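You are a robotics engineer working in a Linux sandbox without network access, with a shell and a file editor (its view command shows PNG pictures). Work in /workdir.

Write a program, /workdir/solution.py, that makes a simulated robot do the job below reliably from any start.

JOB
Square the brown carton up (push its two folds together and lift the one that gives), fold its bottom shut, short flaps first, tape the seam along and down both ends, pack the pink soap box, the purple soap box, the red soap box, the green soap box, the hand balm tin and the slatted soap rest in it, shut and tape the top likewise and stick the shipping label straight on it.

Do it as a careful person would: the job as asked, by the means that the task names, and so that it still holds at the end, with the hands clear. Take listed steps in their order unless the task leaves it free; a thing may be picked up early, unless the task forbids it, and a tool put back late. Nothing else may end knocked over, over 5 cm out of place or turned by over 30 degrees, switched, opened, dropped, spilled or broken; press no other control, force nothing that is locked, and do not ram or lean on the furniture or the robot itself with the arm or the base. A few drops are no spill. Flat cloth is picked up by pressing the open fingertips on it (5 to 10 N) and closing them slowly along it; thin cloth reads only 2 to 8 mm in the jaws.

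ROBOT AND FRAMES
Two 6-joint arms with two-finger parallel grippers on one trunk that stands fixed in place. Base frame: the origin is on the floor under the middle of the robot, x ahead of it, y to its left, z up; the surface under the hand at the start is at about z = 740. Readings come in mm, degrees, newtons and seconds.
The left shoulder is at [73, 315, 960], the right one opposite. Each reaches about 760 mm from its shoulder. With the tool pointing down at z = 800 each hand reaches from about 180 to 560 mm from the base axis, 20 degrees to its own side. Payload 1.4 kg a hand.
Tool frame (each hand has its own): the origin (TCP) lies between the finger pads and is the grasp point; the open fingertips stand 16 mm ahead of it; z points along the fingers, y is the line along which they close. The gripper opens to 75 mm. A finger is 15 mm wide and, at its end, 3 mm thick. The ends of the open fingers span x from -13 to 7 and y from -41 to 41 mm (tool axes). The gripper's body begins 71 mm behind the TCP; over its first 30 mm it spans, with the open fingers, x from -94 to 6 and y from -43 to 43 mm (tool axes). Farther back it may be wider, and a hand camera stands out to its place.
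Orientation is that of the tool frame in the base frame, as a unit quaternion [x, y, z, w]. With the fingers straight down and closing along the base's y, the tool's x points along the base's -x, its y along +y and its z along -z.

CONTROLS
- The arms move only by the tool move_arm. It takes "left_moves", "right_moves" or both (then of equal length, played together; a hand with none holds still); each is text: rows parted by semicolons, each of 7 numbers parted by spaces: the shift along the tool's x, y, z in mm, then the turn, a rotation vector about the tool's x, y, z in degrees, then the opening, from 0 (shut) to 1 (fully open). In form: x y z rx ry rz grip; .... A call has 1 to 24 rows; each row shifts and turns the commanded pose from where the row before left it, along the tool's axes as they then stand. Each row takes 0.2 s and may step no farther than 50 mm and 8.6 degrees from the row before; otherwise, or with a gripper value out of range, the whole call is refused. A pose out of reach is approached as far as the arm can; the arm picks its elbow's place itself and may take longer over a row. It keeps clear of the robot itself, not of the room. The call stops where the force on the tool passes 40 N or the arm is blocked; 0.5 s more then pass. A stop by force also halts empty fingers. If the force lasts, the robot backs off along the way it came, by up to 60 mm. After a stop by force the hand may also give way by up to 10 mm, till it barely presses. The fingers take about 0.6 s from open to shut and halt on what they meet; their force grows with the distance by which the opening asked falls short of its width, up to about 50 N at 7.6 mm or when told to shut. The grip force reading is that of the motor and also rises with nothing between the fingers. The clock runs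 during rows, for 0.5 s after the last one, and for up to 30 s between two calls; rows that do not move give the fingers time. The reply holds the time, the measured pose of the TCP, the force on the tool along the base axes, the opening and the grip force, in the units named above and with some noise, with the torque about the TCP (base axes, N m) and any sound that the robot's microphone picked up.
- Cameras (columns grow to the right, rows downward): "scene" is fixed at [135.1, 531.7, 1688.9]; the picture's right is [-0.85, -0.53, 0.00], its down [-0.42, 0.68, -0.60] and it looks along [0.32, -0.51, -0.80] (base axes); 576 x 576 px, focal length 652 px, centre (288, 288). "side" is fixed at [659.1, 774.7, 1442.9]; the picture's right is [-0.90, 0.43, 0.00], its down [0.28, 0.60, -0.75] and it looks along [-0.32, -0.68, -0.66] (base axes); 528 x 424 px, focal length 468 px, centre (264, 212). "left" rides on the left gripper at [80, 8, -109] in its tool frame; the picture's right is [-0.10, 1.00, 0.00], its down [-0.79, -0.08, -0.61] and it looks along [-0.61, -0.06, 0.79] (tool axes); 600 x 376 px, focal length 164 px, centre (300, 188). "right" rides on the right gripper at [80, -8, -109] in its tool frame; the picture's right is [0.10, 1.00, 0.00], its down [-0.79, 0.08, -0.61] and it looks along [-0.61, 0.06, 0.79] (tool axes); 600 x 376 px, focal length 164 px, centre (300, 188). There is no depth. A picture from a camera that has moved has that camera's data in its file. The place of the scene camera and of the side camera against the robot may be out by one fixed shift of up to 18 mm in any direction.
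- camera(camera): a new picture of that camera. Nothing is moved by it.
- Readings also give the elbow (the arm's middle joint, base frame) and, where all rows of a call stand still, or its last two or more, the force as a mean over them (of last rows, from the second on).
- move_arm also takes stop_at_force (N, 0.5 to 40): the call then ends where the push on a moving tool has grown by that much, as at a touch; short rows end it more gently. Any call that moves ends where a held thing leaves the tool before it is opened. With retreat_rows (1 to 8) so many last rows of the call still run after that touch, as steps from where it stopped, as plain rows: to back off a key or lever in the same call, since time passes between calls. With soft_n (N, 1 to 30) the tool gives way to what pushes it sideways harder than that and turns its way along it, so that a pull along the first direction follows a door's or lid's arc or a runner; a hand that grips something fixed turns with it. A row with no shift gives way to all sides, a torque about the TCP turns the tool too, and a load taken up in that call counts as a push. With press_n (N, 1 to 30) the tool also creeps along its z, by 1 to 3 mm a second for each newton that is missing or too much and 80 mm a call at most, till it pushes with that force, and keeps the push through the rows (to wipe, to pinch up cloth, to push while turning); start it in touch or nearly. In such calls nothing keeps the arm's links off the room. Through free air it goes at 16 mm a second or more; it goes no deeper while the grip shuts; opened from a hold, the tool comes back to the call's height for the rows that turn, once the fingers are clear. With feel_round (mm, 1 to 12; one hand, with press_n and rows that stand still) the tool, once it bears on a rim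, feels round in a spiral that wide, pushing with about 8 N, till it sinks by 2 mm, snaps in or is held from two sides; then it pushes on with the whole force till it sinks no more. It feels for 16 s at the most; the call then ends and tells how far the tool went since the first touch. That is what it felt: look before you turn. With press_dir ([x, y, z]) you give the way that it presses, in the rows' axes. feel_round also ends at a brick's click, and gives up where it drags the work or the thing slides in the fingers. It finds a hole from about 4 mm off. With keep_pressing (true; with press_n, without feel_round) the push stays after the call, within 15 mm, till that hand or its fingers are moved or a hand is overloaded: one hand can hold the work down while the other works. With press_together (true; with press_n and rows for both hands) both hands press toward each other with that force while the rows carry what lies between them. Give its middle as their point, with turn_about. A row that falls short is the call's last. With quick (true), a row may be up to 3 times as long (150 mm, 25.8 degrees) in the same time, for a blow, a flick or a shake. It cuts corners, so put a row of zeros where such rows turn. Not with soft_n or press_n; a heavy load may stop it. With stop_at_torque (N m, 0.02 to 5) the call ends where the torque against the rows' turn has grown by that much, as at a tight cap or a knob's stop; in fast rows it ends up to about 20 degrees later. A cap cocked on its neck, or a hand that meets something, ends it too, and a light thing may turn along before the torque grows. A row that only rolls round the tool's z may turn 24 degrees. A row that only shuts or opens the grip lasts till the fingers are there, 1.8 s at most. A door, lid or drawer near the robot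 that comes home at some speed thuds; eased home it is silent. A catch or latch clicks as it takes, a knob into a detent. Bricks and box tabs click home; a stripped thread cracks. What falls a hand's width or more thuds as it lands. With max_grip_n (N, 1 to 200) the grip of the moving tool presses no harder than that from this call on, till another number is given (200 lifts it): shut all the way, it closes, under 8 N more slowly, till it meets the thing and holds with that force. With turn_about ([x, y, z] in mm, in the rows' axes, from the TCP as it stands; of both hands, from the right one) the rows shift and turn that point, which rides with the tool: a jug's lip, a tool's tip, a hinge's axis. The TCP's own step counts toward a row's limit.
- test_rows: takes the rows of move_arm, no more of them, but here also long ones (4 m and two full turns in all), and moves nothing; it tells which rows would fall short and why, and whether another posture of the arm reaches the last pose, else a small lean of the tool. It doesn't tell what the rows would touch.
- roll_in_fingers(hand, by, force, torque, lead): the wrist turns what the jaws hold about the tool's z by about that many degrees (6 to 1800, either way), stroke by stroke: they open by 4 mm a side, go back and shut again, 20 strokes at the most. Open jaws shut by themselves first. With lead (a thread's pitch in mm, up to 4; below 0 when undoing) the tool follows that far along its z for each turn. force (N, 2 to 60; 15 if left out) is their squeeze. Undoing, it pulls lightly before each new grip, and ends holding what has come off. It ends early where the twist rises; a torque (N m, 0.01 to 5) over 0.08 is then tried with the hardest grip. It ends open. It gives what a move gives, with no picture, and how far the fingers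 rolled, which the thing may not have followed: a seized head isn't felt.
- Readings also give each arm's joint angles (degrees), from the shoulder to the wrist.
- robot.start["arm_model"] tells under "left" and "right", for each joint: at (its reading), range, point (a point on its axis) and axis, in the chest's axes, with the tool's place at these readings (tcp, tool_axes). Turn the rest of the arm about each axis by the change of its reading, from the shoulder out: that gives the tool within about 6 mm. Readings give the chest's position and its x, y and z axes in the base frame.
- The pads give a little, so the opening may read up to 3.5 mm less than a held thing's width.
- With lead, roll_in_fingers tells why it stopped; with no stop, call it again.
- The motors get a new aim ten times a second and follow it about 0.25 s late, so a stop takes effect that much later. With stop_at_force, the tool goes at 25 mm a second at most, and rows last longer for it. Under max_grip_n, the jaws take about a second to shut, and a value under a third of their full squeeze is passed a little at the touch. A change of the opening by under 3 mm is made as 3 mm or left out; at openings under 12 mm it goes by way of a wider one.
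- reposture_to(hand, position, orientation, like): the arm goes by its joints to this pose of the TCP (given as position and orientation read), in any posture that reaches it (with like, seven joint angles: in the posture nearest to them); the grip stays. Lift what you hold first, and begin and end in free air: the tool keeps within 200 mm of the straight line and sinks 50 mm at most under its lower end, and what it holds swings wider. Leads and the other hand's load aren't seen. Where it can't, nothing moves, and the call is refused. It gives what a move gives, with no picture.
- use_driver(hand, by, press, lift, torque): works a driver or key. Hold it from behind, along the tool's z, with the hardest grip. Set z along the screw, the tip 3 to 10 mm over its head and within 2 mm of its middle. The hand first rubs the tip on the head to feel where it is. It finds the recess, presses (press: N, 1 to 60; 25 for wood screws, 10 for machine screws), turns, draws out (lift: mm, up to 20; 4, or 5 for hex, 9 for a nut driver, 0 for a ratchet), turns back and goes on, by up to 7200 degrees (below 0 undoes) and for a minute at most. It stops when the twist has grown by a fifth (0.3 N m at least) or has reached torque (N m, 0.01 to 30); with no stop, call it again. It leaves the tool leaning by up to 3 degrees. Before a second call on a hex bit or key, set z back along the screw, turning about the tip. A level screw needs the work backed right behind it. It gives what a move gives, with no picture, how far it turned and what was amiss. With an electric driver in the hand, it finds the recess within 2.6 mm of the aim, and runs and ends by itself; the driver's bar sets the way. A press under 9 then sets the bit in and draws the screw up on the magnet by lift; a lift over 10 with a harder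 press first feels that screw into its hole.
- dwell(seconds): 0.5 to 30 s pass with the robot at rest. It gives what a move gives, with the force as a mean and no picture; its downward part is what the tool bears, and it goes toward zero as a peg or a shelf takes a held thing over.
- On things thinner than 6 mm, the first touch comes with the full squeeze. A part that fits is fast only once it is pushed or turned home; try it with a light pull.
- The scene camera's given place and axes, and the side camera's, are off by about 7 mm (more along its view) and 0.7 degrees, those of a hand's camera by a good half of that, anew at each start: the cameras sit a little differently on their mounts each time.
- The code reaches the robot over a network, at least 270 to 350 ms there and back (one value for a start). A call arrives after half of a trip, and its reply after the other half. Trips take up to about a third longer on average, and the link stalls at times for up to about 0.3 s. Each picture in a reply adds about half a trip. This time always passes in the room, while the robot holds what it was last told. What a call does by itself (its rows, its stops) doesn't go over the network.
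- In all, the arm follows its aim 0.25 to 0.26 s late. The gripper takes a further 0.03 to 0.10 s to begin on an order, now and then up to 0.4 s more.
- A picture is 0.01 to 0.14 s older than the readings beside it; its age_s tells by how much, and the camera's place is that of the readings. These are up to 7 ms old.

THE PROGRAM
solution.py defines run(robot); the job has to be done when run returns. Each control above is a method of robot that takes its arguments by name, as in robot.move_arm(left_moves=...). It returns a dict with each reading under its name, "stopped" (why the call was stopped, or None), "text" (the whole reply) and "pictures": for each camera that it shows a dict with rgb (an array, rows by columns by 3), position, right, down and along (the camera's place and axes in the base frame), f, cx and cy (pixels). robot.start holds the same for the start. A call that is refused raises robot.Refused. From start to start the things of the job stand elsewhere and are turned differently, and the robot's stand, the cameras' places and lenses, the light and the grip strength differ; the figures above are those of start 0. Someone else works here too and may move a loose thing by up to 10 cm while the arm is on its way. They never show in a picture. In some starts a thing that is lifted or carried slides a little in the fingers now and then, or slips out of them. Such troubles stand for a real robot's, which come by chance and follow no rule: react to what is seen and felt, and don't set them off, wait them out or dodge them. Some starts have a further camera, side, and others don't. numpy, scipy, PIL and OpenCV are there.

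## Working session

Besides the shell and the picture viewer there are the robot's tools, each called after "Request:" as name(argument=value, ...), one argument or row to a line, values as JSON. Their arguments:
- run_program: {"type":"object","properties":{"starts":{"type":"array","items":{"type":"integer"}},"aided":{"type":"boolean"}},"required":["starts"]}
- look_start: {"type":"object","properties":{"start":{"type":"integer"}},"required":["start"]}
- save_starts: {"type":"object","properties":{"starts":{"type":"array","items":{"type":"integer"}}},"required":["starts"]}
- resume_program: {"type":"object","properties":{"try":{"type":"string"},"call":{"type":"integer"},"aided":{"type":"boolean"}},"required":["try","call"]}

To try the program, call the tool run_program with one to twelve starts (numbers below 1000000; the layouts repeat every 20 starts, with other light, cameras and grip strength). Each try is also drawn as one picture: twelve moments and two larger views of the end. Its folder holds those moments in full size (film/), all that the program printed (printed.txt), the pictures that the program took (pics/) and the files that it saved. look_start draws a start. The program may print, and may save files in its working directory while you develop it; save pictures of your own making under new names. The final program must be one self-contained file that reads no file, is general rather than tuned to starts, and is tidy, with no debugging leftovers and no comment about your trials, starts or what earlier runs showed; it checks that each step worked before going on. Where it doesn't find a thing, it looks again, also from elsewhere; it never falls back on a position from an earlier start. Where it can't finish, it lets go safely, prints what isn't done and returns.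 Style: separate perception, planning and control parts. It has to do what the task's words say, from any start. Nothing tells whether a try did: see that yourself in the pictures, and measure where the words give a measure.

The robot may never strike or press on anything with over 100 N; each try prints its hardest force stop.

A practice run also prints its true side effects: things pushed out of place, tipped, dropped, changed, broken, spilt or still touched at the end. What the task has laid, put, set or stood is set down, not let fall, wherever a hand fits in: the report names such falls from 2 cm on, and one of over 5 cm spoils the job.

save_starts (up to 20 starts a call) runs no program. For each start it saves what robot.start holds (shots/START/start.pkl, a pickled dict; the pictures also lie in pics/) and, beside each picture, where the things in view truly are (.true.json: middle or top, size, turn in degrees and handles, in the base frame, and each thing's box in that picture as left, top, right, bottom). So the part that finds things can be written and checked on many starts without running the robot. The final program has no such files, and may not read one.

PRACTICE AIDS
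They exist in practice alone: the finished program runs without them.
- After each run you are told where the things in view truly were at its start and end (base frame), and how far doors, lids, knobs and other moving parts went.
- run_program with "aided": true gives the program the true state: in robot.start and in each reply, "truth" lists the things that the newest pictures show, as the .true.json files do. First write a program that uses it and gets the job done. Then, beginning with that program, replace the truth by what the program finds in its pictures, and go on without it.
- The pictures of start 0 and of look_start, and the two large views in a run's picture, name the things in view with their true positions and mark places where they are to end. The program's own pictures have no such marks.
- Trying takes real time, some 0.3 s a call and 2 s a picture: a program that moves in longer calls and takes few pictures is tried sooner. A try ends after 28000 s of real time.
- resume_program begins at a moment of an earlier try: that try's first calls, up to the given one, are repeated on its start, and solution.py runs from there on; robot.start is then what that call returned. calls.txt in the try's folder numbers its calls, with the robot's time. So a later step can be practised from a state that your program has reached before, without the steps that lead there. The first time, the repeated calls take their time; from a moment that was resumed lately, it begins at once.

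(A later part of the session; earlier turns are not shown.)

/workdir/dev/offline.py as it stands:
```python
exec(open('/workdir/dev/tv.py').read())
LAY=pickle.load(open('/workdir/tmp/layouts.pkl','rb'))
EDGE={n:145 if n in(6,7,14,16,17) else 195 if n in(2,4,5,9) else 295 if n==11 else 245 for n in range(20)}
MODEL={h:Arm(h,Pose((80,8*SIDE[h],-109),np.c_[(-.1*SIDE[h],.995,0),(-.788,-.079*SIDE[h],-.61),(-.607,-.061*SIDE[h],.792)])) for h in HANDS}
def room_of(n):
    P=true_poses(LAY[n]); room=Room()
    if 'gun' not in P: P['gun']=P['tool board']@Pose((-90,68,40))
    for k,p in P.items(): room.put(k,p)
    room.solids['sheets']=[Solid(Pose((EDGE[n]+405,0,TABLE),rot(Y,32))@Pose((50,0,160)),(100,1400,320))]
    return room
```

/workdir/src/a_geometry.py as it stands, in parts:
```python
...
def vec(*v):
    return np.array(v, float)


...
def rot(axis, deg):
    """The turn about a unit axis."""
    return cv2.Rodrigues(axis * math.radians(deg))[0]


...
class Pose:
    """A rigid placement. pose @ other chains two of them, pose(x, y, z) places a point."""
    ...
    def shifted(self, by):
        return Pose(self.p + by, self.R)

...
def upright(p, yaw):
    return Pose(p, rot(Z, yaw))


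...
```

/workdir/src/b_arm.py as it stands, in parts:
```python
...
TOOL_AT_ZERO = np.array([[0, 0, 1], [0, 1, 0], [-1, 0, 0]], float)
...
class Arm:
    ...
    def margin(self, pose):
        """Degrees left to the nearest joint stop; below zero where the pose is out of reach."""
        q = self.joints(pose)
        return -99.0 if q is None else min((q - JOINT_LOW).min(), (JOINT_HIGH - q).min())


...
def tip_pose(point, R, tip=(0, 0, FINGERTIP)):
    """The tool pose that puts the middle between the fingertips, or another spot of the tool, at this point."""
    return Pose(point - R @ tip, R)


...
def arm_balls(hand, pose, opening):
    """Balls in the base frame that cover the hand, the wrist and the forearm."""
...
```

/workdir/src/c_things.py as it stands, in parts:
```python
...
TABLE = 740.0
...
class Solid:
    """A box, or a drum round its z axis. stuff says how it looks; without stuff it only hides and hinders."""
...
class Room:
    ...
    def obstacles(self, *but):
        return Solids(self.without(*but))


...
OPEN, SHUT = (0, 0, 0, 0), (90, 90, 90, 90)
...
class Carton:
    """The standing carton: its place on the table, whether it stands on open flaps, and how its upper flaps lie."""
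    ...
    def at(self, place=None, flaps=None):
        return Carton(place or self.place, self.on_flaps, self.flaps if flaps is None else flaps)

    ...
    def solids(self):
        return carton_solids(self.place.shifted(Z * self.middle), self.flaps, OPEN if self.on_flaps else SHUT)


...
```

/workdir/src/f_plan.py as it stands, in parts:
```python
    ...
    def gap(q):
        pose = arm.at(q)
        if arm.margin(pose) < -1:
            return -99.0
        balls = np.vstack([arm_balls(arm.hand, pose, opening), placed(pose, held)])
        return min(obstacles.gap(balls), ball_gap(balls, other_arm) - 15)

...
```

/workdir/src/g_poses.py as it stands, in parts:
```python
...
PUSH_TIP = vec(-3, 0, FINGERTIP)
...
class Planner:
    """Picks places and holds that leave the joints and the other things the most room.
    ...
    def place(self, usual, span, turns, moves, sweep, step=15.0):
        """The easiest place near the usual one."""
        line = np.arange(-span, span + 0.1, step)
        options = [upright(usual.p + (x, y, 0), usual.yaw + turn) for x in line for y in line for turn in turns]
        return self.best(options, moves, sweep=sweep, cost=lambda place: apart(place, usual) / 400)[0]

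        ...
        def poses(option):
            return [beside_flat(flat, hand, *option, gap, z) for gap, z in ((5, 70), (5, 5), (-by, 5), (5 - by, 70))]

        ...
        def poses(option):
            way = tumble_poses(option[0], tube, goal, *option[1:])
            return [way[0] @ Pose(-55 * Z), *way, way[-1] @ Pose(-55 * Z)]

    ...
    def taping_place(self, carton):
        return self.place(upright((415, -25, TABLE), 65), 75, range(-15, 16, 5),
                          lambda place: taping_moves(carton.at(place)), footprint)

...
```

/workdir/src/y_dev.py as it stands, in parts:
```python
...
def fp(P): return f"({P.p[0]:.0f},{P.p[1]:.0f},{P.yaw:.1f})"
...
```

Request:
run_program(
  starts=[3,37,4],
  aided=true,
)

```text
start 3: the program ran to its end; ended at 188 s after 94 calls; force stops 0; side effects: pk goods was pushed out of place; picture: runs/072_start3/film.png
truly, at the start (base frame, mm): pink soap box middle [342.0, 325.0, 766.0], turned -79.0 degrees; brown carton inside top [344.0, 58.0, 823.0], turned -88.0 degrees; purple soap box middle [355.0, 236.0, 766.0], turned -81.0 degrees; red soap box middle [454.0, 340.0, 766.0], turned -83.0 degrees; green soap box middle [467.0, 251.0, 766.0], turned -85.0 degrees; hand balm tin middle [553.0, 356.0, 763.0], turned -82.0 degrees; slatted soap rest middle [581.0, 267.0, 760.0], turned 8.0 degrees; shipping label middle [521.0, -464.0, 826.0], turned -95.0 degrees; brown carton back bottom flap middle [302.0, -103.0, 751.0], turned to 0.0 degrees (shut 90.0, open 0.0); brown carton back wall middle [394.0, -100.0, 751.0], turned to 178.0 degrees (shut 90.0, open 0.0); brown carton front bottom flap middle [297.0, 57.0, 742.0], turned to 0.0 degrees (shut 90.0, open 0.0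); brown carton left bottom flap middle [300.0, 87.0, 748.0], turned to 0.0 degrees (shut 90.0, open 0.0); brown carton right wall middle [395.0, -130.0, 745.0], turned to 2.0 degrees (shut 90.0, open 0.0); order board middle [460.0, 296.0, 745.0], turned -82.0 degrees; brown carton left wall middle [388.0, 90.0, 748.0], turned to 2.0 degrees (shut 90.0, open 0.0); brown carton back top flap middle [485.0, -97.0, 751.0], turned to 0.0 degrees (shut 90.0, open 0.0)
truly, at the end (base frame, mm): pink soap box middle [361.0, 463.0, 766.0], turned -90.0 degrees; brown carton inside top [342.0, 220.0, 823.0], turned -91.0 degrees; purple soap box middle [357.0, 373.0, 766.0], turned -92.0 degrees; red soap box middle [474.0, 458.0, 766.0], turned -94.0 degrees; green soap box middle [470.0, 368.0, 766.0], turned -96.0 degrees; hand balm tin middle [574.0, 455.0, 763.0], turned -93.0 degrees; slatted soap rest middle [585.0, 362.0, 760.0], turned -3.0 degrees; shipping label middle [521.0, -464.0, 826.0], turned -95.0 degrees; brown carton back bottom flap middle [294.0, 72.0, 805.0], turned to 0.1 degrees (shut 90.0, open 0.0); brown carton back wall middle [385.0, 71.0, 805.0], turned to 158.1 degrees (shut 90.0, open 0.0); brown carton right bottom flap middle [297.0, 35.0, 772.0], turned to 0.0 degrees (shut 90.0, open 0.0); brown carton left bottom flap middle [300.0, 256.0, 775.0], turned to 1.1 degrees (shut 90.0, open 0.0); brown carton right wall middle [385.0, 34.0, 772.0], turned to 21.9 degrees (shut 90.0, open 0.0); brown carton front bottom flap middle [295.0, 220.0, 742.0], turned to 0.1 degrees (shut 90.0, open 0.0); brown carton left wall middle [387.0, 256.0, 775.0], turned to 21.9 degrees (shut 90.0, open 0.0); brown carton back top flap middle [476.0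, 70.0, 805.0], turned to 0.1 degrees (shut 90.0, open 0.0)
truly, parts that move: brown carton back bottom flap turns from 90 (shut) to 0 (open) degrees: 0 at the start, 0 to 0.1 on the way, 0.1 at the end; brown carton back wall turns from 90 (shut) to 0 (open) degrees: 178 at the start, 108.3 to 178 on the way, 158.1 at the end; brown carton front bottom flap turns from 90 (shut) to 0 (open) degrees: 0 at the start, 0 to 0.1 on the way, 0.1 at the end; brown carton left bottom flap turns from 90 (shut) to 0 (open) degrees: 0 at the start, 0 to 1.1 on the way, 1.1 at the end; brown carton right wall turns from 90 (shut) to 0 (open) degrees: 2 at the start, 2 to 71.7 on the way, 21.9 at the end; brown carton left wall turns from 90 (shut) to 0 (open) degrees: 2 at the start, 2 to 71.7 on the way, 21.9 at the end; brown carton back top flap turns from 90 (shut) to 0 (open) degrees: 0 at the start, 0 to 0.1 on the way, 0.1 at the end; brown carton right top flap turns from 90 (shut) to 0 (open) degrees: -0 at the start, -0 to 0.1 on the way, 0.1 at the end

start 37: the program ran to its end; ended at 203 s after 94 calls; force stops 0; side effects: none; picture: runs/072_start37/film.png
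truly, at the start (base frame, mm): brown carton middle [288.0, 27.0, 742.0], turned -96.0 degrees; pink soap box middle [263.0, 332.0, 766.0], turned -85.0 degrees; brown carton inside top [244.0, 32.0, 823.0], turned -96.0 degrees; purple soap box middle [266.0, 242.0, 766.0], turned -87.0 degrees; red soap box middle [375.0, 336.0, 766.0], turned -89.0 degrees; green soap box middle [379.0, 246.0, 766.0], turned -91.0 degrees; hand balm tin middle [475.0, 343.0, 763.0], turned -88.0 degrees; slatted soap rest middle [495.0, 251.0, 760.0], turned 2.0 degrees; shipping label middle [399.0, -460.0, 826.0], turned -100.0 degrees; brown carton back wall middle [271.0, -132.0, 751.0], turned to 178.0 degrees (shut 90.0, open 0.0); order board middle [377.0, 291.0, 745.0], turned -88.0 degrees; brown carton left wall middle [291.0, 57.0, 748.0], turned to 2.0 degrees (shut 90.0, open 0.0); brown carton front bottom flap middle [197.0, 37.0, 742.0], turned to 0.0 degrees (shut 90.0, open 0.0); brown carton back bottom flap middle [180.0, -122.0, 751.0], turned to 0.0 degrees (shut 90.0, open 0.0); brown carton left bottom flap middle [204.0, 67.0, 748.0], turned to 0.0 degrees (shut 90.0, open 0.0); brown carton front top flap middle [379.0, 18.0, 742.0], turned to 0.0 degrees (shut 90.0, open 0.0)
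truly, at the end (base frame, mm): pink soap box middle [263.0, 332.0, 766.0], turned -85.0 degrees; brown carton inside top [258.0, 48.0, 823.0], turned -98.0 degrees; purple soap box middle [266.0, 242.0, 766.0], turned -87.0 degrees; red soap box middle [375.0, 336.0, 766.0], turned -89.0 degrees; green soap box middle [379.0, 246.0, 766.0], turned -91.0 degrees; hand balm tin middle [475.0, 343.0, 763.0], turned -88.0 degrees; slatted soap rest middle [495.0, 251.0, 760.0], turned 2.0 degrees; shipping label middle [399.0, -460.0, 826.0], turned -100.0 degrees; brown carton back bottom flap middle [190.0, -104.0, 752.0], turned to 0.2 degrees (shut 90.0, open 0.0); brown carton left bottom flap middle [220.0, 84.0, 749.0], turned to -0.3 degrees (shut 90.0, open 0.0); brown carton front bottom flap middle [212.0, 55.0, 742.0], turned to 0.1 degrees (shut 90.0, open 0.0); brown carton back wall middle [281.0, -116.0, 752.0], turned to 177.7 degrees (shut 90.0, open 0.0); brown carton left wall middle [306.0, 72.0, 749.0], turned to 2.3 degrees (shut 90.0, open 0.0); brown carton back top flap middle [371.0, -128.0, 752.0], turned to 0.1 degrees (shut 90.0, open 0.0); brown carton left top flap middle [393.0, 61.0, 749.0], turned to 0.0 degrees (shut 90.0, open 0.0); brown carton front top flap middle [393.0, 30.0, 742.0], turned to 0.3 degrees (shut 90.0, open 0.0)
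truly, parts that move: brown carton back wall turns from 90 (shut) to 0 (open) degrees: 178 at the start, 161.2 to 178 on the way, 177.7 at the end; brown carton left wall turns from 90 (shut) to 0 (open) degrees: 2 at the start, 2 to 18.8 on the way, 2.3 at the end; brown carton front bottom flap turns from 90 (shut) to 0 (open) degrees: 0 at the start, 0 to 0.1 on the way, 0.1 at the end; brown carton back bottom flap turns from 90 (shut) to 0 (open) degrees: 0 at the start, 0 to 0.2 on the way, 0.2 at the end; brown carton left bottom flap turns from 90 (shut) to 0 (open) degrees: 0 at the start, -4.3 to 0 on the way, -0.3 at the end; brown carton front top flap turns from 90 (shut) to 0 (open) degrees: 0 at the start, 0 to 0.3 on the way, 0.3 at the end; brown carton back top flap turns from 90 (shut) to 0 (open) degrees: 0 at the start, 0 to 0.1 on the way, 0.1 at the end; brown carton right top flap turns from 90 (shut) to 0 (open) degrees: -0 at the start, -0 to -0 on the way, -0 at the end

start 4: the program ran to its end; ended at 166 s after 80 calls; force stops 0; side effects: none; picture: runs/072_start4/film.png
truly, at the start (base frame, mm): brown carton middle [372.0, 150.0, 742.0], turned -90.0 degrees; pink soap box middle [503.0, 585.0, 766.0], turned -159.0 degrees; brown carton inside top [327.0, 150.0, 823.0], turned -90.0 degrees; purple soap box middle [418.0, 558.0, 766.0], turned -161.0 degrees; red soap box middle [538.0, 478.0, 766.0], turned -163.0 degrees; green soap box middle [452.0, 450.0, 766.0], turned -165.0 degrees; hand balm tin middle [570.0, 383.0, 763.0], turned -162.0 degrees; slatted soap rest middle [488.0, 340.0, 760.0], turned -72.0 degrees; shipping label middle [450.0, -354.0, 826.0], turned -90.0 degrees; brown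 carton back bottom flap middle [281.0, -10.0, 751.0], turned to 0.0 degrees (shut 90.0, open 0.0); brown carton back wall middle [372.0, -10.0, 751.0], turned to 178.0 degrees (shut 90.0, open 0.0); brown carton front bottom flap middle [281.0, 150.0, 742.0], turned to 0.0 degrees (shut 90.0, open 0.0); brown carton left bottom flap middle [285.0, 180.0, 748.0], turned to 0.0 degrees (shut 90.0, open 0.0); brown carton left wall middle [372.0, 180.0, 748.0], turned to 2.0 degrees (shut 90.0, open 0.0); brown carton back top flap middle [463.0, -10.0, 751.0], turned to 0.0 degrees (shut 90.0, open 0.0); brown carton front top flap middle [463.0, 150.0, 742.0], turned to 0.0 degrees (shut 90.0, open 0.0)
truly, at the end (base frame, mm): brown carton middle [370.0, 115.0, 742.0], turned -90.0 degrees; pink soap box middle [503.0, 585.0, 766.0], turned -159.0 degrees; brown carton inside top [325.0, 116.0, 823.0], turned -90.0 degrees; purple soap box middle [418.0, 558.0, 766.0], turned -161.0 degrees; red soap box middle [538.0, 478.0, 766.0], turned -163.0 degrees; green soap box middle [452.0, 450.0, 766.0], turned -165.0 degrees; hand balm tin middle [570.0, 383.0, 763.0], turned -162.0 degrees; slatted soap rest middle [488.0, 340.0, 760.0], turned -72.0 degrees; shipping label middle [450.0, -354.0, 826.0], turned -90.0 degrees; brown carton back bottom flap middle [278.0, -31.0, 809.0], turned to 0.1 degrees (shut 90.0, open 0.0); brown carton left bottom flap middle [283.0, 153.0, 777.0], turned to 0.0 degrees (shut 90.0, open 0.0); brown carton right bottom flap middle [281.0, -68.0, 774.0], turned to -0.0 degrees (shut 90.0, open 0.0); brown carton back wall middle [369.0, -31.0, 809.0], turned to 156.6 degrees (shut 90.0, open 0.0); brown carton left wall middle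 [370.0, 153.0, 777.0], turned to 23.4 degrees (shut 90.0, open 0.0); brown carton right wall middle [369.0, -69.0, 774.0], turned to 23.4 degrees (shut 90.0, open 0.0); brown carton front bottom flap middle [279.0, 116.0, 742.0], turned to 0.0 degrees (shut 90.0, open 0.0)
truly, parts that move: brown carton back bottom flap turns from 90 (shut) to 0 (open) degrees: 0 at the start, 0 to 0.1 on the way, 0.1 at the end; brown carton back wall turns from 90 (shut) to 0 (open) degrees: 178 at the start, 102.4 to 178 on the way, 156.6 at the end; brown carton front bottom flap turns from 90 (shut) to 0 (open) degrees: 0 at the start, 0 to 0 on the way, 0 at the end; brown carton left bottom flap turns from 90 (shut) to 0 (open) degrees: 0 at the start, 0 to 0 on the way, 0 at the end; brown carton left wall turns from 90 (shut) to 0 (open) degrees: 2 at the start, 2 to 77.6 on the way, 23.4 at the end; brown carton back top flap turns from 90 (shut) to 0 (open) degrees: 0 at the start, 0 to 0.1 on the way, 0.1 at the end; brown carton front top flap turns from 90 (shut) to 0 (open) degrees: 0 at the start, 0 to 0 on the way, 0 at the end; brown carton right bottom flap turns from 90 (shut) to 0 (open) degrees: -0 at the start, -0 to -0 on the way, -0 at the end
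```

```bash
cd /workdir; ./lg 72 '*' "== 1"
```

```text
#### 072_start3
== 1 square_up [36] t=92.7 real 84
 push at (386,60,1.7) 10
 lying (387,60,1.7) shear 2 sure 0.98
 [40] TRUE front [388.0, 60.0, 742.0] 2.0 shear 2.0
 level left [-1.1 118.8 -2.8]
 level right [-1.4 -276.5 -1.5]
 push 0 y -278 z 5 [0.3 109.1 -1.3] [-0.9 -278.1 3.2]
 push 0 y -275 z 5 [0.3 109.8 -1.8] [-0.5 -276.1 3.6]
 push 8 y -275 z 5 [0.4 102.8 0.6] [0.1 -269.4 4.4]
 push 28.0 y -275 z 5 [-1.3 99.1 1.7] [3 -260.8 5.6]
 push 28.0 y -275 z 20 [-1.2 99 1.7] [3.9 -261 19.6]
 push 28.0 y -275 z 35 [-1.2 98.8 1.7] [5.6 -260.4 34.2]
 [52] TRUE lifted front [390.0, 57.0, 750.0] 3.0 shear 2.0
 push 16 y -262 z 55 [-0.7 101.7 0.7] [4.1 -260.9 52.5]
 push 9 y -251 z 78 [-0.2 105.1 -0 ] [1.8 -258.1 74.3]
 push 4 y -225 z 108 [-0.2 111.7 -2.1] [0 -245.7 102.8]
 [56] TRUE 45 front [388.0, 67.0, 770.0] 2.0 shear 2.1
 push 8 y -275 z 65 [-0 101.2 -0.9] [-0.4 -266.6 63.8]
 push 8 y -275 z 25 [0.5 101.6 -0.9] [0.2 -270.3 23.7]
 push 4 y -275 z 5 [0.3 103.6 0.2] [-0.4 -271.7 3.9]
 push 0 y -278 z 6 [-1 107.8 -1.8] [-0.2 -278.4 4 ]
 push 0 y -275 z 6 [-1 107.7 -1.8] [-0.4 -276.2 3.9]
 push 8 y -275 z 6 [0.5 102.5 0.9] [1.2 -269.6 5.4]
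 push 28.0 y -275 z 6 [-1.8 98.9 1.5] [2.8 -260.9 6.3]
 push 28.0 y -275 z 21 [-1.7 98.9 1.5] [3.4 -261.1 19.7]
 push 28.0 y -275 z 36 [-1.7 98.4 1.6] [4.3 -259.8 35.4]
 [66] TRUE lifted front [390.0, 56.0, 742.0] 2.0 shear 12.6
 push 16 y -262 z 55 [-0.9 101.3 0.9] [4.5 -258 52.3]
 push 9 y -251 z 78 [-0.9 104.3 -1.1] [2.9 -249.4 75.5]
 push 4 y -225 z 108 [0.1 109 -1.9] [1.8 -228.2 105.2]
 [70] TRUE 45 front [390.0, 60.0, 742.0] 2.0 shear 39.9
 [76] TRUE up front [389.0, 22.0, 744.0] 2.0 shear 71.7
 [80] TRUE over front [387.0, 219.0, 742.0] -1.0 shear 32.4
 lying (379,14,5.0) shear 87 sure 0.12
 [85] TRUE shear 21.9
 lying (362,-79,-21.8) shear 84 sure 0.17
 [85] TRUE shear 21.9
 lying (390,31,-0.3) shear 86 sure 0.27
 [89] TRUE shear 21.9
 lying (389,32,-0.1) shear 86 sure 0.25
 [89] TRUE shear 21.9
 lying (364,64,-29.0) shear 88 sure 0.13
 [93] TRUE shear 21.9
 lying (379,74,-48.7) shear 85 sure 0.11
 [93] TRUE shear 21.9
!! [93] Trouble("the carton can't be found") ['square_up:1458', 'look_at_lying:1372', 'look_for:1301']
 [94] TRUE fail shear 21.9
#### 072_start37
== 1 square_up [36] t=92.2 real 86
 nudge right [215.4 -257.9 761 ] -96.20227331768471
 lying (291,41,-7.7) shear 3 sure 0.93
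 [43] TRUE shear 2.0
 nudge right [212.5 -242 761 ] -97.71869249127788
 lying (300,56,-9.1) shear 3 sure 0.95
 [50] TRUE shear 2.0
 push at (312,54,-9.1) 0
 lying (302,54,-9.2) shear 2 sure 0.90
 [54] TRUE front [302.0, 55.0, 742.0] -9.0 shear 2.0
 level left [0.4 119.9 -1.9]
 level right [2.1 -275.9 -0.9]
 push 0 y -278 z 5 [0.7 109 -0.7] [-1.7 -278.1 5.4]
 push 0 y -275 z 5 [0.5 109.2 -0.4] [-2.2 -276 5.5]
 push 8 y -275 z 5 [-0.4 104.1 0.8] [-0.7 -269.4 6.7]
 push 28.0 y -275 z 5 [-0.2 100.9 0.8] [3.6 -261.1 8.7]
 push 28.0 y -275 z 20 [-0.1 101.2 0.9] [3.9 -260.8 23.4]
 push 28.0 y -275 z 35 [-0.3 100.7 0.9] [4.6 -259.5 37.4]
 [66] TRUE lifted front [303.0, 51.0, 742.0] -8.0 shear 12.5
 push 16 y -262 z 55 [-0.6 102 0.7] [2.7 -258.6 54.7]
 push 9 y -251 z 78 [-1.2 105.7 0.8] [0.8 -256.9 74.9]
 push 4 y -225 z 108 [0.5 98.7 1.9] [0.2 -212.4 112.4]
 [70] TRUE 45 front [302.0, 42.0, 745.0] -8.0 shear 2.2
 [76] TRUE up front [302.0, 42.0, 742.0] -8.0 shear 2.3
 [80] TRUE over front [302.0, 42.0, 742.0] -8.0 shear 2.3
 lying (323,41,-6.1) shear 87 sure 0.15
 [85] TRUE shear 2.3
 lying (324,45,-6.1) shear 85 sure 0.18
 [85] TRUE shear 2.3
 lying (315,37,-0.3) shear 87 sure 0.24
 [89] TRUE shear 2.3
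 lying (504,-184,-35.1) shear 89 sure 0.15
 [89] TRUE shear 2.3
 lying (493,-162,-24.4) shear 83 sure 0.13
 [93] TRUE shear 2.3
 lying (522,-124,-42.9) shear 91 sure 0.15
 [93] TRUE shear 2.3
!! [93] Trouble("the carton can't be found") ['square_up:1458', 'look_at_lying:1372', 'look_for:1301']
 [94] TRUE fail shear 2.3
#### 072_start4
== 1 square_up [36] t=93.0 real 87
 push at (369,150,-0.1) 28
 lying (368,149,-0.2) shear 2 sure 0.99
 [40] TRUE front [372.0, 150.0, 742.0] 0.0 shear 2.0
 level left [-0.2 120 -3.7]
 level right [0.2 -279 -1.7]
 push 0 y -278 z 4 [0.3 108.4 -2.2] [0.2 -278.2 3.3]
 push 0 y -275 z 4 [0.3 108.6 -2.3] [0 -275.3 3.8]
 push 8 y -275 z 4 [-0.7 103.1 -0.3] [1.1 -267.8 5.9]
 push 28.0 y -275 z 4 [-1.3 99.2 0.3] [3.4 -259.9 8.4]
 push 28.0 y -275 z 19 [-1.3 99.7 0.1] [5 -259.3 23.2]
 push 28.0 y -275 z 34 [-1.5 99.3 0 ] [9.1 -256.8 40.7]
 [52] TRUE lifted front [374.0, 146.0, 742.0] 1.0 shear 13.9
 push 16 y -262 z 55 [-0.6 101.6 -1.3] [9.1 -254.4 59.7]
 push 9 y -251 z 78 [-0.5 103 -2 ] [8.7 -246.9 81.2]
 push 4 y -225 z 108 [0.3 106.1 -2.7] [3.4 -227.3 108.5]
 [56] TRUE 45 front [373.0, 146.0, 742.0] 1.0 shear 41.8
 [62] TRUE up (371,17,0.7) z81 up[0.1 5.7 56.7] shear 77.6
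 [66] TRUE over front [370.0, 115.0, 742.0] 0.0 shear 23.4
 lying (359,-26,3.1) shear 86 sure 0.14
 [71] TRUE front [370.0, 115.0, 742.0] 0.0 shear 23.4
 lying (266,-22,-0.7) shear 86 sure 0.23
 [71] TRUE front [370.0, 115.0, 742.0] 0.0 shear 23.4
 lying (272,-62,1.4) shear 94 sure 0.37
 [75] TRUE front [370.0, 115.0, 742.0] 0.0 shear 23.4
 lying (271,-62,0.2) shear 93 sure 0.40
 [75] TRUE front [370.0, 115.0, 742.0] 0.0 shear 23.4
 lying (365,107,1.7) shear 88 sure 0.23
 [79] TRUE front [370.0, 115.0, 742.0] 0.0 shear 23.4
 lying (364,105,3.5) shear 90 sure 0.21
 [79] TRUE front [370.0, 115.0, 742.0] 0.0 shear 23.4
!! [79] Trouble("the carton can't be found") ['square_up:1458', 'look_at_lying:1372', 'look_for:1301']
 [80] TRUE fail front [370.0, 115.0, 742.0] 0.0 shear 23.4
```

```bash
cd /workdir; python3 dev/rec.py 72_4 52 66 | sed 's/  */ /g'; python3 dev/rec.py 71_4 52 70 | sed 's/  */ /g' | tail -24; ./lg 71 4 "push 4"
```

```text
53 l t119.5 [368.1 250.6 -1.3] aim+ [ -3.3 -35. 18.2] F [-0.5 14.6 -0.5] w 0.0 
53 r t119.5 [382.4 -82.7 71. ] aim+ [-2.8 46.9 23.6] F [ 0.7 -14.7 2.5] w 50.8 
54 l t120.9 [368.3 252. -2. ] aim+ [ -1.5 -19.4 9.1] F [ 1.9 8.6 -1.6] w 0.0 
54 r t120.9 [382.6 -75.1 92. ] aim+ [-3.9 27.7 11.2] F [-1.8 -9.7 3.4] w 50.2 
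55 l t122.3 [369.1 255.1 -2.7] aim+ [-1. -9.2 4.1] F [-0.7 3.1 -1.2] w 0.0 
55 r t122.3 [377.7 -55.1 118.2] aim+ [-0.7 16.2 5.5] F [-2.5 -5.4 0.9] w 50.0 
57 l t124.5 [369.3 260.6 -2.7] aim+ [-0.8 -7.2 2.2] F [-0.6 4.2 -1.3] w 0.0 
57 r t124.5 [375.8 -29.2 136.4] aim+ [ 0.3 16.6 4. ] F [-3.2 -7.5 2.3] w 50.0 
58 l t125.7 [369.7 262.2 7.4] aim+ [-1.1 -8.8 4. ] F [-0.8 4.2 -1.5] w 0.0 
58 r t125.7 [375.5 -23.1 139.6] aim+ [ 0.6 15.4 3.5] F [-2.6 -7.8 4.1] w 50.0 
59 l t127.9 [369.1 205.7 5.4] aim+ [ -0.3 -17. 6.4] F [-1.3 6.6 -0.8] w 0.0 
59 r t127.9 [374.7 -65.7 148.2] aim+ [ 1.2 13.1 3.4] F [ 2.4 -3.7 6.5] w 50.0 
60 l t130.2 [367.6 147. 0.7] aim+ [ 1.4 -22.9 11.5] F [ 3.7 10.1 -1.4] w 0.0 
60 r t130.2 [ 375.5 -103.7 157.6] aim+ [ 0.1 12.7 1.1] F [ 1.6 -4.5 9.4] w 50.0 
61 l t131.7 [367.4 147.1 0.5] aim+ [ 1.6 -23. 11.7] F [ 1.4 10.7 -0.7] w 0.0 
61 r t131.7 [374.1 -80.9 159.3] aim+ [-1.6 16.5 -6.3] F [-1.1 -8.8 25. ] w 50.0 
63 l t134.6 [368.6 261.9 138.8] aim+ [0.3 0.1 1.1] F [2.2 0.1 0. ] w 0.0 
63 r t134.6 [372. -67.4 153.4] aim+ [ 0.5 3. -0.5] F [-0.6 -1. 1.1] w 49.7 
64 l t138.0 [368.7 261.6 139.3] aim+ [0.3 0.4 0.7] F [ 0.1 -0.7 0.3] w 0.0 
64 r t138.0 [365.5 31.8 100.5] aim+ [ 0.6 0.1 -1.1] F [-1.2 -1.2 0.7] w 49.7 
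65 l t140.8 [368.7 261.6 139.3] aim+ [0.3 0.4 0.7] F [ 0.7 -0.6 0.2] w 0.0 
65 r t140.8 [365.4 31.8 100.5] aim+ [ 0.7 0.1 -1.1] F [-0.8 -0.8 -0.6] w 49.7 
55 l t122.6 [368.9 256.8 -2.7] aim+ [ -0.6 -10.9 4.1] F [-0.2 5.1 -0.4] w 0.0 
55 r t122.6 [375.4 -55.1 117.8] aim+ [ 0.8 16.5 7.9] F [-0.2 -4.6 0.2] w 50.0 
57 l t124.7 [369. 261.1 -2.8] aim+ [-0.2 -7.7 2.2] F [ 0.4 3.2 -1.6] w 0.0 
57 r t124.7 [375.9 -28.4 138.8] aim+ [-0.7 15.9 4.1] F [-2.5 -7.1 2.9] w 50.2 
58 l t126.0 [369.1 262.8 7.7] aim+ [-0.4 -9.4 3.7] F [ 0.2 4.1 -3.6] w 0.0 
58 r t126.0 [376.4 -22.2 141.7] aim+ [-1.2 14.5 3.8] F [-1.3 -6.7 2.6] w 50.0 
59 l t128.3 [369.3 205.1 5.6] aim+ [ -0.3 -16.3 6.1] F [ 0.5 5.2 -0.1] w 0.0 
59 r t128.3 [377.5 -63.8 152.4] aim+ [-2.4 11. 1.9] F [-0.8 -5.4 3.2] w 50.0 
60 l t130.6 [367.2 142.8 3.4] aim+ [ 2. -18.7 8.7] F [-1.5 6.2 0.1] w 0.0 
60 r t130.6 [382.7 -99.3 164.1] aim+ [-7.9 8.1 -2.9] F [ 1.3 -3.4 7. ] w 50.0 
61 l t132.2 [366.9 142.8 3.5] aim+ [ 2.3 -18.7 8.6] F [-0.8 7.1 -0.6] w 0.0 
61 r t132.2 [381. -58.4 171.4] aim+ [-10.5 -2.3 -12.2] F [-5.4 -5.1 17.2] w 49.4 
63 l t135.1 [369. 262.2 139.6] aim+ [ 0.2 -0.1 0.3] F [ 0.4 0. -1. ] w 0.0 
63 r t135.1 [380.7 -52.8 172.6] aim+ [-10.2 -8. -13.3] F [-3.2 -2. 13.4] w 49.4 
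64 l t138.7 [369.5 262. 140.5] aim+ [-0.3 -0. -0.6] F [-0.9 -0.3 -1.8] w 0.0 
64 r t138.7 [388.6 54.2 120.1] aim+ [-19.7 -9.7 -23. ] F [-4.8 -8.7 24.9] w 49.7 
65 l t141.6 [369.5 262. 140.5] aim+ [-0.3 -0. -0.6] F [-0.5 0.8 -1.1] w 0.0 
65 r t141.6 [388.7 54.3 120.1] aim+ [-19.8 -9.8 -23. ] F [-3.9 -6.6 23.8] w 49.4 
67 l t145.9 [369.6 262. 140.6] aim+ [-0.4 -0. -0.7] F [-0.7 0.3 -1.1] w 0.0 
67 r t145.9 [372.6 -85.8 218.7] aim+ [ 1.3 -0.5 1.4] F [-0.6 0.1 -1.3] w 49.7 
68 l t149.3 [297.3 72.7 275.3] aim+ [ 0.7 -0.1 -0.7] F [ 1.7 -2.5 1.5] w 0.0 
68 r t149.3 [372.7 -85.8 218.9] aim+ [ 1.2 -0.5 1.2] F [ 0.9 0.5 -0.1] w 49.7 
69 l t150.8 [296.9 72.7 275.5] aim+ [ 1.2 -0. -0.8] F [ 0.5 -0.5 1. ] w 0.0 
69 r t150.8 [318.5 -63.2 272.1] aim+ [ 0.9 -0.4 1.6] F [-1.4 0.2 -1.8] w 0.0 
#### 071_start4
 push 4 y -225 z 108 [-0.2 107.8 -2.7] [1.4 -227 107.2]
 [56] TRUE 45 front [376.0, 148.0, 742.0] 0.0 shear 41.3
 [62] TRUE up (378,30,2.8) z88 up[-0 2.2 57 ] LTF=2 shear 89.9
 [66] TRUE over (390,90,4.3) z48 up[-0.2 -15.5 54.9] shear 135.0
 lying (380,13,4.3) shear 85 sure 0.28
 [71] TRUE (384,11,3.7) z84 up[0 0.5 57 ] shear 88.4
 lying (380,13,4.4) shear 85 sure 0.29
 [71] TRUE (384,11,3.7) z84 up[0 0.5 57 ] shear 88.4
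 lying (381,14,4.1) shear 87 sure 0.31
 [75] TRUE (384,11,3.6) z84 up[-0.1 0.5 57 ] shear 88.4
 lying (381,14,4.0) shear 87 sure 0.29
 [75] TRUE (384,11,3.6) z84 up[-0.1 0.5 57 ] shear 88.4
 lying (381,14,3.8) shear 85 sure 0.36
 [79] TRUE (384,11,3.6) z84 up[-0.1 0.5 57 ] shear 88.4
 lying (381,14,3.7) shear 85 sure 0.35
 [79] TRUE (384,11,3.6) z84 up[-0.1 0.5 57 ] shear 88.4
!! [79] Trouble("the carton can't be found") ['square_up:1426', 'look_at_lying:1355', 'look_for:1284']
 [80] TRUE fail (384,11,3.6) z84 up[-0.1 0.5 57 ] shear 88.4
```

```bash
cd /workdir; ls runs/072_start4 runs/072_start4/film | head -70; cat sh
```

```text
runs/072_start4:
calls.txt
ck_00_93.0.pkl
film
film.png
log.txt
pics
printed.txt
rec.pkl
s0052_lifted.jpg
s0056_45.jpg
s0062_up.jpg
s0066_over.jpg
s0080_fail.jpg
solution.py
v0003_r.pkl
v0005_r.pkl
v0007_r.pkl
v0009_r.pkl
v0011_r.pkl
v0013_r.pkl
v0016_r.pkl
v0020_l.pkl
v0022_l.pkl
v0024_l.pkl
v0026_l.pkl
v0028_l.pkl
v0030_l.pkl
v0033_l.pkl
v0039_l.pkl
v0040_r.pkl
v0070_l.pkl
v0071_r.pkl
v0074_l.pkl
v0075_r.pkl
v0078_l.pkl
v0079_r.pkl

runs/072_start4/film:
00_0s.png
01_12s.png
02_33s.png
03_48s.png
04_60s.png
05_85s.png
06_99s.png
07_118s.png
08_130s.png
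09_141s.png
10_159s.png
11_166s.png
#!/usr/bin/env python3
import sys,glob
sys.path.insert(0,'/workdir')
from tools import *
n=int(sorted(glob.glob('/workdir/runs/*'))[-1].split('/')[-1][:3])
a=sys.argv[1:]
kw=dict(x.split('=') for x in a if '=' in x); names=[x for x in a if '=' not in x]
sheet(int(kw.get('run',n)),names,int(kw.get('c',4)),float(kw.get('s',.8)),box=eval(kw['box']) if 'box' in kw else None)
```

```bash
cd /workdir; for r in 048 049 052 059; do echo "## $r"; awk '/^def run/{f=1} f' runs/$r*/solution.py | cut -c1-260; done; echo "## 061 (first part is in 060b?)"; ls -d runs/06[01]*; awk '/^def run/{f=1} f' runs/060*/solution.py | cut -c1-260; diff <(awk '/^def quarter/{f=1} /^def turn_plans/{f=0} f' lib1.py) <(awk '/^def quarter/{f=1} /^def run/{f=0} f' runs/049*/solution.py)
```

```text
## 048
def run(robot):
    b=DevArms(robot); b.verbose=False
    W=upright((417.4,-35,740),70.1); W1=upright((400,0,740),75)
    quarter(b,W,125,113.4,0,W1,F=8)
## 049
def run(robot):
    b=DevArms(robot); b.verbose=False; restore(b,48)
    W=upright((380.9,16.6,740),77)@Pose((0,16,0)); W1=upright((400,0,740),75)
    quarter(b,W,113.4,70,0,W1,F=8); clear(b)
    C=b.carton('a'); W=stand(C) if C else W1
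    W=upright(W.p,W.yaw%180)
    yaw_turn(b,W,upright((375,10,740),-3),top=184.5); clear(b); b.carton('b'); 
    b.go('left',tip_pose(vec(400,280,960),rot(Y,-20)@DOWN),75); b.picture('left','l1'); b.picture('scene','s1')
    for k,t in b.all.items():
        if 'carton' not in k: log(k,t)
## 052
def run(robot):
    b=DevArms(robot); b.verbose=False
    W=upright((375.7,-2.5,740),-30.6)
    b.all.update({'pink soap box': {'centre': [342.0, 325.0, 766.0], 'size': [54.0, 82.0, 31.0], 'yaw': -79.0, 'tilt': 0}, 'purple soap box': {'centre': [355.0, 236.0, 766.0], 'size': [54.0, 82.0, 31.0], 'yaw': -81.0, 'tilt': 0}, 'red soap box': {'centre': [45
    b.go('right',tip_pose(vec(300,-380,1000),rot(Y,-15)@DOWN))
    floor={1:7.5,-1:7.5}
    for i,(name,depth) in enumerate(GOODS):
        k=(-1,1)[i%2]; floor[k]=pack_one(b,W,name,depth,k,floor[k])
    clear(b); b.carton('z')
## 059
def run(robot):
    b=DevArms(robot); b.verbose=False; restore(b,57); b.opening={'left':35,'right':0}
    W=upright((426.9,-26.5,740),65.4); top=108
    def GA(y,z,lam,fy=0,fz=0,x=0):
        G=gun_at(W,y,z+7,lam,x); return gun_aim(G,FLIP,(W.R@vec(0,fy,fz),G.apply(ROLLER)))
    def st(n,*more):
        b.picture('scene',n); log(f'[{b.n}]',n,'read',roller(b,W),'F',W.R.T@b.force('right'),gun_true(b,W)[:32])
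        for c in more: b.picture(c,n+c[0])
    b.go('right',GA(-150,top-42,0),step=8); b.go('right',GA(-127.5,top-42,0),step=8); st('t1')
    b.go('right',GA(-127.5,top-42,0,6.5),step=8); st('t2')
    for d in (38,33,28,23): b.go('right',GA(-127.5,top-d,0,6,2),step=8); log(d,roller(b,W))
    b.go('right',[GA(-127.5,top-15,0,5,2),GA(-127.5,top-3,0,2.5,2)],step=8); st('t3')
    b.go('right',[GA(-126,top+8,0,1.2,2),GA(-120,top+18,0,1,2)],step=8)
    b.go('right',[GA(-112,top+16,0,1,0),GA(-105,top+14,0,1.5,-5)],step=8)
    b.go('right',GA(-30,top+14,3,1.5,-8),step=10)
    b.go('left',[hold_both(W,top),hold_both(W,top+30)],step=15)
    b.go('left',[hold_side(W,top+30,y=30)],0); b.go('left',[hold_side(W,top,y=30),hold_side(W,top,22,y=30)],step=10)
    b.go('right',GA(100,top+14,42,1.5,-8),step=12); st('t8')
    b.go('right',[GA(125,top+14,42,1.5,-5)],step=8); st('t9')
    b.go('right',[GA(140,top+10,42,1,-3)],step=8); st('ta')
    b.go('right',[GA(143,top-10,44,0,-2)],step=8); st('tb')
    b.go('right',GA(140,top-20,45,-4,-2),step=8); st('tc')
    for d in (30,38,44,50): b.go('right',GA(140,top-d,46,-5,-2),step=8); st(f'd{d}')
    b.go('right',GA(138,top-46,34,-4),step=8,turn=4); st('tf')
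    b.go('right',[GA(175,top-45,25),GA(170,top+10,10,x=-190)]); st('tg')
    b.go('left',[hold_side(W,top,y=30),hold_side(W,top+60,y=30,),hold_side(W,top+60,y=30).shifted(vec(-80,120,40))]); b.picture('left','l0')
    G1=upright((354,-282,780),-85)
    up=gun_at(W,0,top+20,0,x=-230); mid=G1.shifted(Z*170).toward(up,.4)
    b.go('right',[gun_aim(G,FLIP) for G in (up,mid,G1.shifted(Z*170))],step=30)
    lay_gun(b,G1,FLIP); t=gun_truth(b,name='g1')
    G=upright(t['handles'][0],t['yaw']) if t else G1
    take=(G@NAT).shifted(Z*110); log(joints_for('right',take),joints_for('right',b.aim['right']))
    b.go('right',tip_pose(vec(330,-260,1000),rot(Y,-15)@DOWN)); C=b.carton('a',more=('side',))
    travel(b,'right',take,[carton_box(W,110)],65); b.picture('right','n0'); b.go('right',G@NAT,step=20); b.grip('right',0)
    G0=upright((403,-332,780),-5)
    b.go('right',[gun_aim(G.shifted(Z*z),NAT) for z in (0,30,110)],step=25)
    b.go('right',[gun_aim(G.toward(G0,t).shifted(Z*110),NAT) for t in (.33,.66,1)],step=25)
    lay_gun(b,G0,NAT); gun_truth(b,name='g0'); b.picture('right','n1')
    b.go('right',tip_pose(vec(380,-440,950),rot(Y,-30)@DOWN)); b.picture('right','n2'); b.picture('scene','n3'); log(b.all.get('shipping label'),b.all.get('label feeder'))
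## 061 (first part is in 060b?)
runs/060_start3
runs/061_start3
def run(robot):
    b=DevArms(robot); b.verbose=False; b.opening={'left':0,'right':65}
    W=upright((426.9,-26.5,740),65.4); top=108
    L=upright((521,-464,826),-5); boxes=[carton_box(W,110),(upright((508,-322,780),-4),(310,125,60)),(upright((540,-466,788),-5),(140,120,80))]
    def st(n,*more):
        b.picture('scene',n); t=b.truth.get('shipping label',{}); log(f'[{b.n}]',n,'tip',b.tip('right'),'F',b.force('right'),b.width('right'),[t.get(k) for k in('centre','size','yaw','tilt','foot_top_z')])
        for c in more: b.picture(c,n+c[0])
    travel(b,'right',pinch(L,25,d=-25),boxes,36); st('a','right')
    b.go('right',pinch(L,25),step=10); st('b','right')
    b.grip('right',0); st('c','right')
    b.go('right',pinch(L.shifted(Z*10),25,d=10),step=5); st('d','right')
    b.go('right',pinch(L.shifted(Z*30),25,d=-20),step=10); st('e','right')
    b.go('right',pinch(L.shifted(Z*90),25,d=-40),step=20); st('f','right')
    M=W@upright((0,0,top),-20)
    travel(b,'right',pinch(M.shifted(Z*90),25),boxes,0,held=np.array([(0,0,40,40),(0,0,80,40)])); st('g','right','side')
    for z in (50,35,20,10,5): b.go('right',pinch(M.shifted(Z*z),25),step=8); st(f'z{z}','right')
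```

```bash
cd /workdir; cat > tmp/l1.py <<'EOF'
exec(open('/workdir/dev/offline.py').read())
def lp(L,tilt,skew,fin=1,d=11):
    R=rot(Z,skew)@rot(Y,tilt)@rot(X,fin*90)@TOOL_AT_ZERO
    return L@tip_pose(vec(-57+d,0,0),R,PUSH_TIP)
def lp2(L,tilt,skew,fin=1,d=11):
    R=rot(Y,tilt)@rot(Z,skew)@rot(X,fin*90)@TOOL_AT_ZERO
    return L@tip_pose(vec(-57+d,0,0),R,PUSH_TIP)
for n in (3,4,16,17,11,0):
    room=room_of(n); room.solids['sheets']=[Solid(Pose((EDGE[n]+(403 if n==16 else 440),0,TABLE),rot(Y,32))@Pose((50,0,160)),(100,1400,320))]
    pl=Planner(MODEL,room); c=Carton(Pose(),False,SHUT); c=c.at(pl.taping_place(c)); L=room.poses['feeder']
    O=room.obstacles('carton','feeder'); O2=room.obstacles('carton')
    print(n,fp(L),fp(c.place))
    for fin in (1,-1):
      for tilt in (25,35):
        row=[]
        for skew in (-15,0,15,30,45):
            P=[lp2(L,tilt,skew,fin,d) for d in (11,-25)]
            a=min(MODEL['right'].margin(p) for p in P); g=min(O.gap(arm_balls('right',p,30)) for p in P)
            b=[]
            for side in (-30,30):
                M=c.place@upright((side,0,c.top+3),-90); Q=[lp2(M,tilt,skew,fin),lp2(M.shifted(Z*50),tilt,skew,fin,-60)]
                b.append('%d/%d'%(min(MODEL['right'].margin(p) for p in Q),min(O2.gap(arm_balls('right',p,14)) for p in Q)))
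            row.append(f"s{skew}: {a:.0f}/{g:.0f} > "+' '.join(b))
        print('  fin',fin,'t',tilt,' | '.join(row))
EOF
python3 tmp/l1.py
```

```text
3 (521,-464,-5.0) (415,-25,65.0)
  fin 1 t 25 s-15: 13/52 > -30/44 -31/41 | s0: 26/58 > -59/41 -59/51 | s15: 37/58 > -59/33 -54/50 | s30: 24/54 > -25/28 -23/44 | s45: 15/48 > -6/8 -6/20
  fin 1 t 35 s-15: 24/59 > -43/58 -43/52 | s0: 32/60 > -59/55 -59/63 | s15: 43/60 > -57/49 -54/62 | s30: 30/59 > -33/43 -31/62 | s45: 22/53 > -16/32 -16/44
  fin -1 t 25 s-15: 9/26 > -22/54 -99/77 | s0: 14/46 > 10/50 0/47 | s15: 11/58 > 22/45 22/53 | s30: -6/57 > 26/38 28/54 | s45: -44/56 > 16/31 26/40
  fin -1 t 35 s-15: 22/37 > -13/61 -99/89 | s0: 17/58 > 17/63 6/56 | s15: 7/59 > 32/57 33/64 | s30: -9/59 > 36/51 37/64 | s45: -39/58 > 23/55 38/66
4 (450,-354,0.0) (415,5,65.0)
  fin 1 t 25 s-15: -19/-24 > -28/33 -36/39 | s0: 2/4 > -54/41 -55/41 | s15: 12/43 > -61/33 -56/50 | s30: 23/54 > -27/28 -25/47 | s45: 15/48 > -8/10 -7/23
  fin 1 t 35 s-15: -0/-0 > -40/48 -40/46 | s0: 6/27 > -61/50 -61/57 | s15: 17/60 > -59/49 -56/60 | s30: 30/59 > -35/43 -33/62 | s45: 22/53 > -18/34 -18/46
  fin -1 t 25 s-15: -11/-7 > -99/63 -99/84 | s0: -20/-26 > 2/39 -99/76 | s15: -3/-15 > 22/44 22/46 | s30: -4/30 > 26/38 27/47 | s45: -48/56 > 21/31 31/42
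  fin -1 t 35 s-15: 3/14 > -99/82 -99/98 | s0: -1/-2 > 10/52 -7/52 | s15: 2/12 > 32/52 32/58 | s30: -6/58 > 35/49 36/57 | s45: -40/58 > 30/50 44/63
16 (374,-492,-7.0) (385,-100,60.0)
  fin 1 t 25 s-15: 1/1 > -23/27 -25/44 | s0: 14/21 > -47/30 -49/41 | s15: 23/29 > -43/21 -53/32 | s30: 20/54 > -42/10 -33/24 | s45: 10/48 > -32/-18 -10/8
  fin 1 t 35 s-15: 5/20 > -37/46 -38/64 | s0: 19/41 > -56/39 -57/58 | s15: 33/50 > -51/39 -58/48 | s30: 28/59 > -45/22 -40/40 | s45: 15/53 > -21/-12 -20/31
  fin -1 t 25 s-15: -41/-48 > -12/43 -26/64 | s0: -4/-20 > 9/34 4/53 | s15: -31/31 > 22/30 22/51 | s30: -53/55 > 21/27 24/40 | s45: -33/56 > 7/18 17/30
  fin -1 t 35 s-15: -7/-29 > -4/67 -16/70 | s0: -5/3 > 17/56 12/68 | s15: -29/36 > 32/46 32/61 | s30: -59/59 > 23/42 33/56 | s45: -49/58 > 8/39 22/54
17 (399,-460,-10.0) (415,-25,65.0)
  fin 1 t 25 s-15: -15/-26 > -30/44 -31/41 | s0: 5/18 > -59/41 -59/51 | s15: 19/32 > -59/33 -54/50 | s30: 20/34 > -25/28 -23/44 | s45: 17/48 > -6/8 -6/20
  fin 1 t 35 s-15: -1/-5 > -43/58 -43/52 | s0: 9/40 > -59/55 -59/63 | s15: 24/56 > -57/49 -54/62 | s30: 28/58 > -33/43 -31/62 | s45: 23/53 > -16/32 -16/44
  fin -1 t 25 s-15: -36/-40 > -22/54 -99/84 | s0: -24/-40 > 10/50 0/47 | s15: -2/-5 > 22/45 22/53 | s30: -37/34 > 26/38 28/54 | s45: -57/54 > 16/31 26/40
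  fin -1 t 35 s-15: -4/-19 > -13/61 -99/96 | s0: -4/-15 > 17/63 6/56 | s15: -4/23 > 32/57 33/64 | s30: -33/42 > 36/51 37/64 | s45: -57/58 > 23/55 38/66
11 (589,-420,7.0) (415,-25,65.0)
  fin 1 t 25 s-15: 25/55 > -30/44 -31/41 | s0: 39/58 > -59/41 -59/51 | s15: 35/58 > -59/33 -54/50 | s30: 22/54 > -25/28 -23/44 | s45: 15/48 > -6/8 -6/20
  fin 1 t 35 s-15: 39/59 > -43/58 -43/52 | s0: 49/60 > -59/55 -59/63 | s15: 41/60 > -57/49 -54/62 | s30: 29/59 > -33/43 -31/62 | s45: 18/53 > -16/32 -16/44
  fin -1 t 25 s-15: 18/26 > -22/54 -99/84 | s0: 15/46 > 10/50 0/47 | s15: 6/58 > 22/45 22/53 | s30: -12/57 > 26/38 28/54 | s45: -53/56 > 16/31 26/40
  fin -1 t 35 s-15: 18/37 > -13/61 -99/98 | s0: 11/58 > 17/63 6/56 | s15: 2/59 > 32/57 33/64 | s30: -16/59 > 36/51 37/64 | s45: -46/58 > 23/55 38/66
0 (484,-468,-12.0) (415,-25,65.0)
  fin 1 t 25 s-15: 4/34 > -30/44 -31/41 | s0: 16/44 > -59/41 -59/51 | s15: 26/58 > -59/33 -54/50 | s30: 25/54 > -25/28 -23/44 | s45: 16/48 > -6/8 -6/20
  fin 1 t 35 s-15: 14/59 > -43/58 -43/52 | s0: 20/60 > -59/55 -59/63 | s15: 31/60 > -57/49 -54/62 | s30: 31/59 > -33/43 -31/62 | s45: 22/53 > -16/32 -16/44
  fin -1 t 25 s-15: 4/26 > -22/54 -99/80 | s0: 4/36 > 10/50 0/47 | s15: 11/41 > 22/45 22/53 | s30: 2/57 > 26/38 28/54 | s45: -32/56 > 16/31 26/40
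  fin -1 t 35 s-15: 16/37 > -13/61 -99/92 | s0: 13/58 > 17/63 6/56 | s15: 13/59 > 32/57 33/64 | s30: -1/59 > 36/51 37/64 | s45: -30/58 > 23/55 38/66
```

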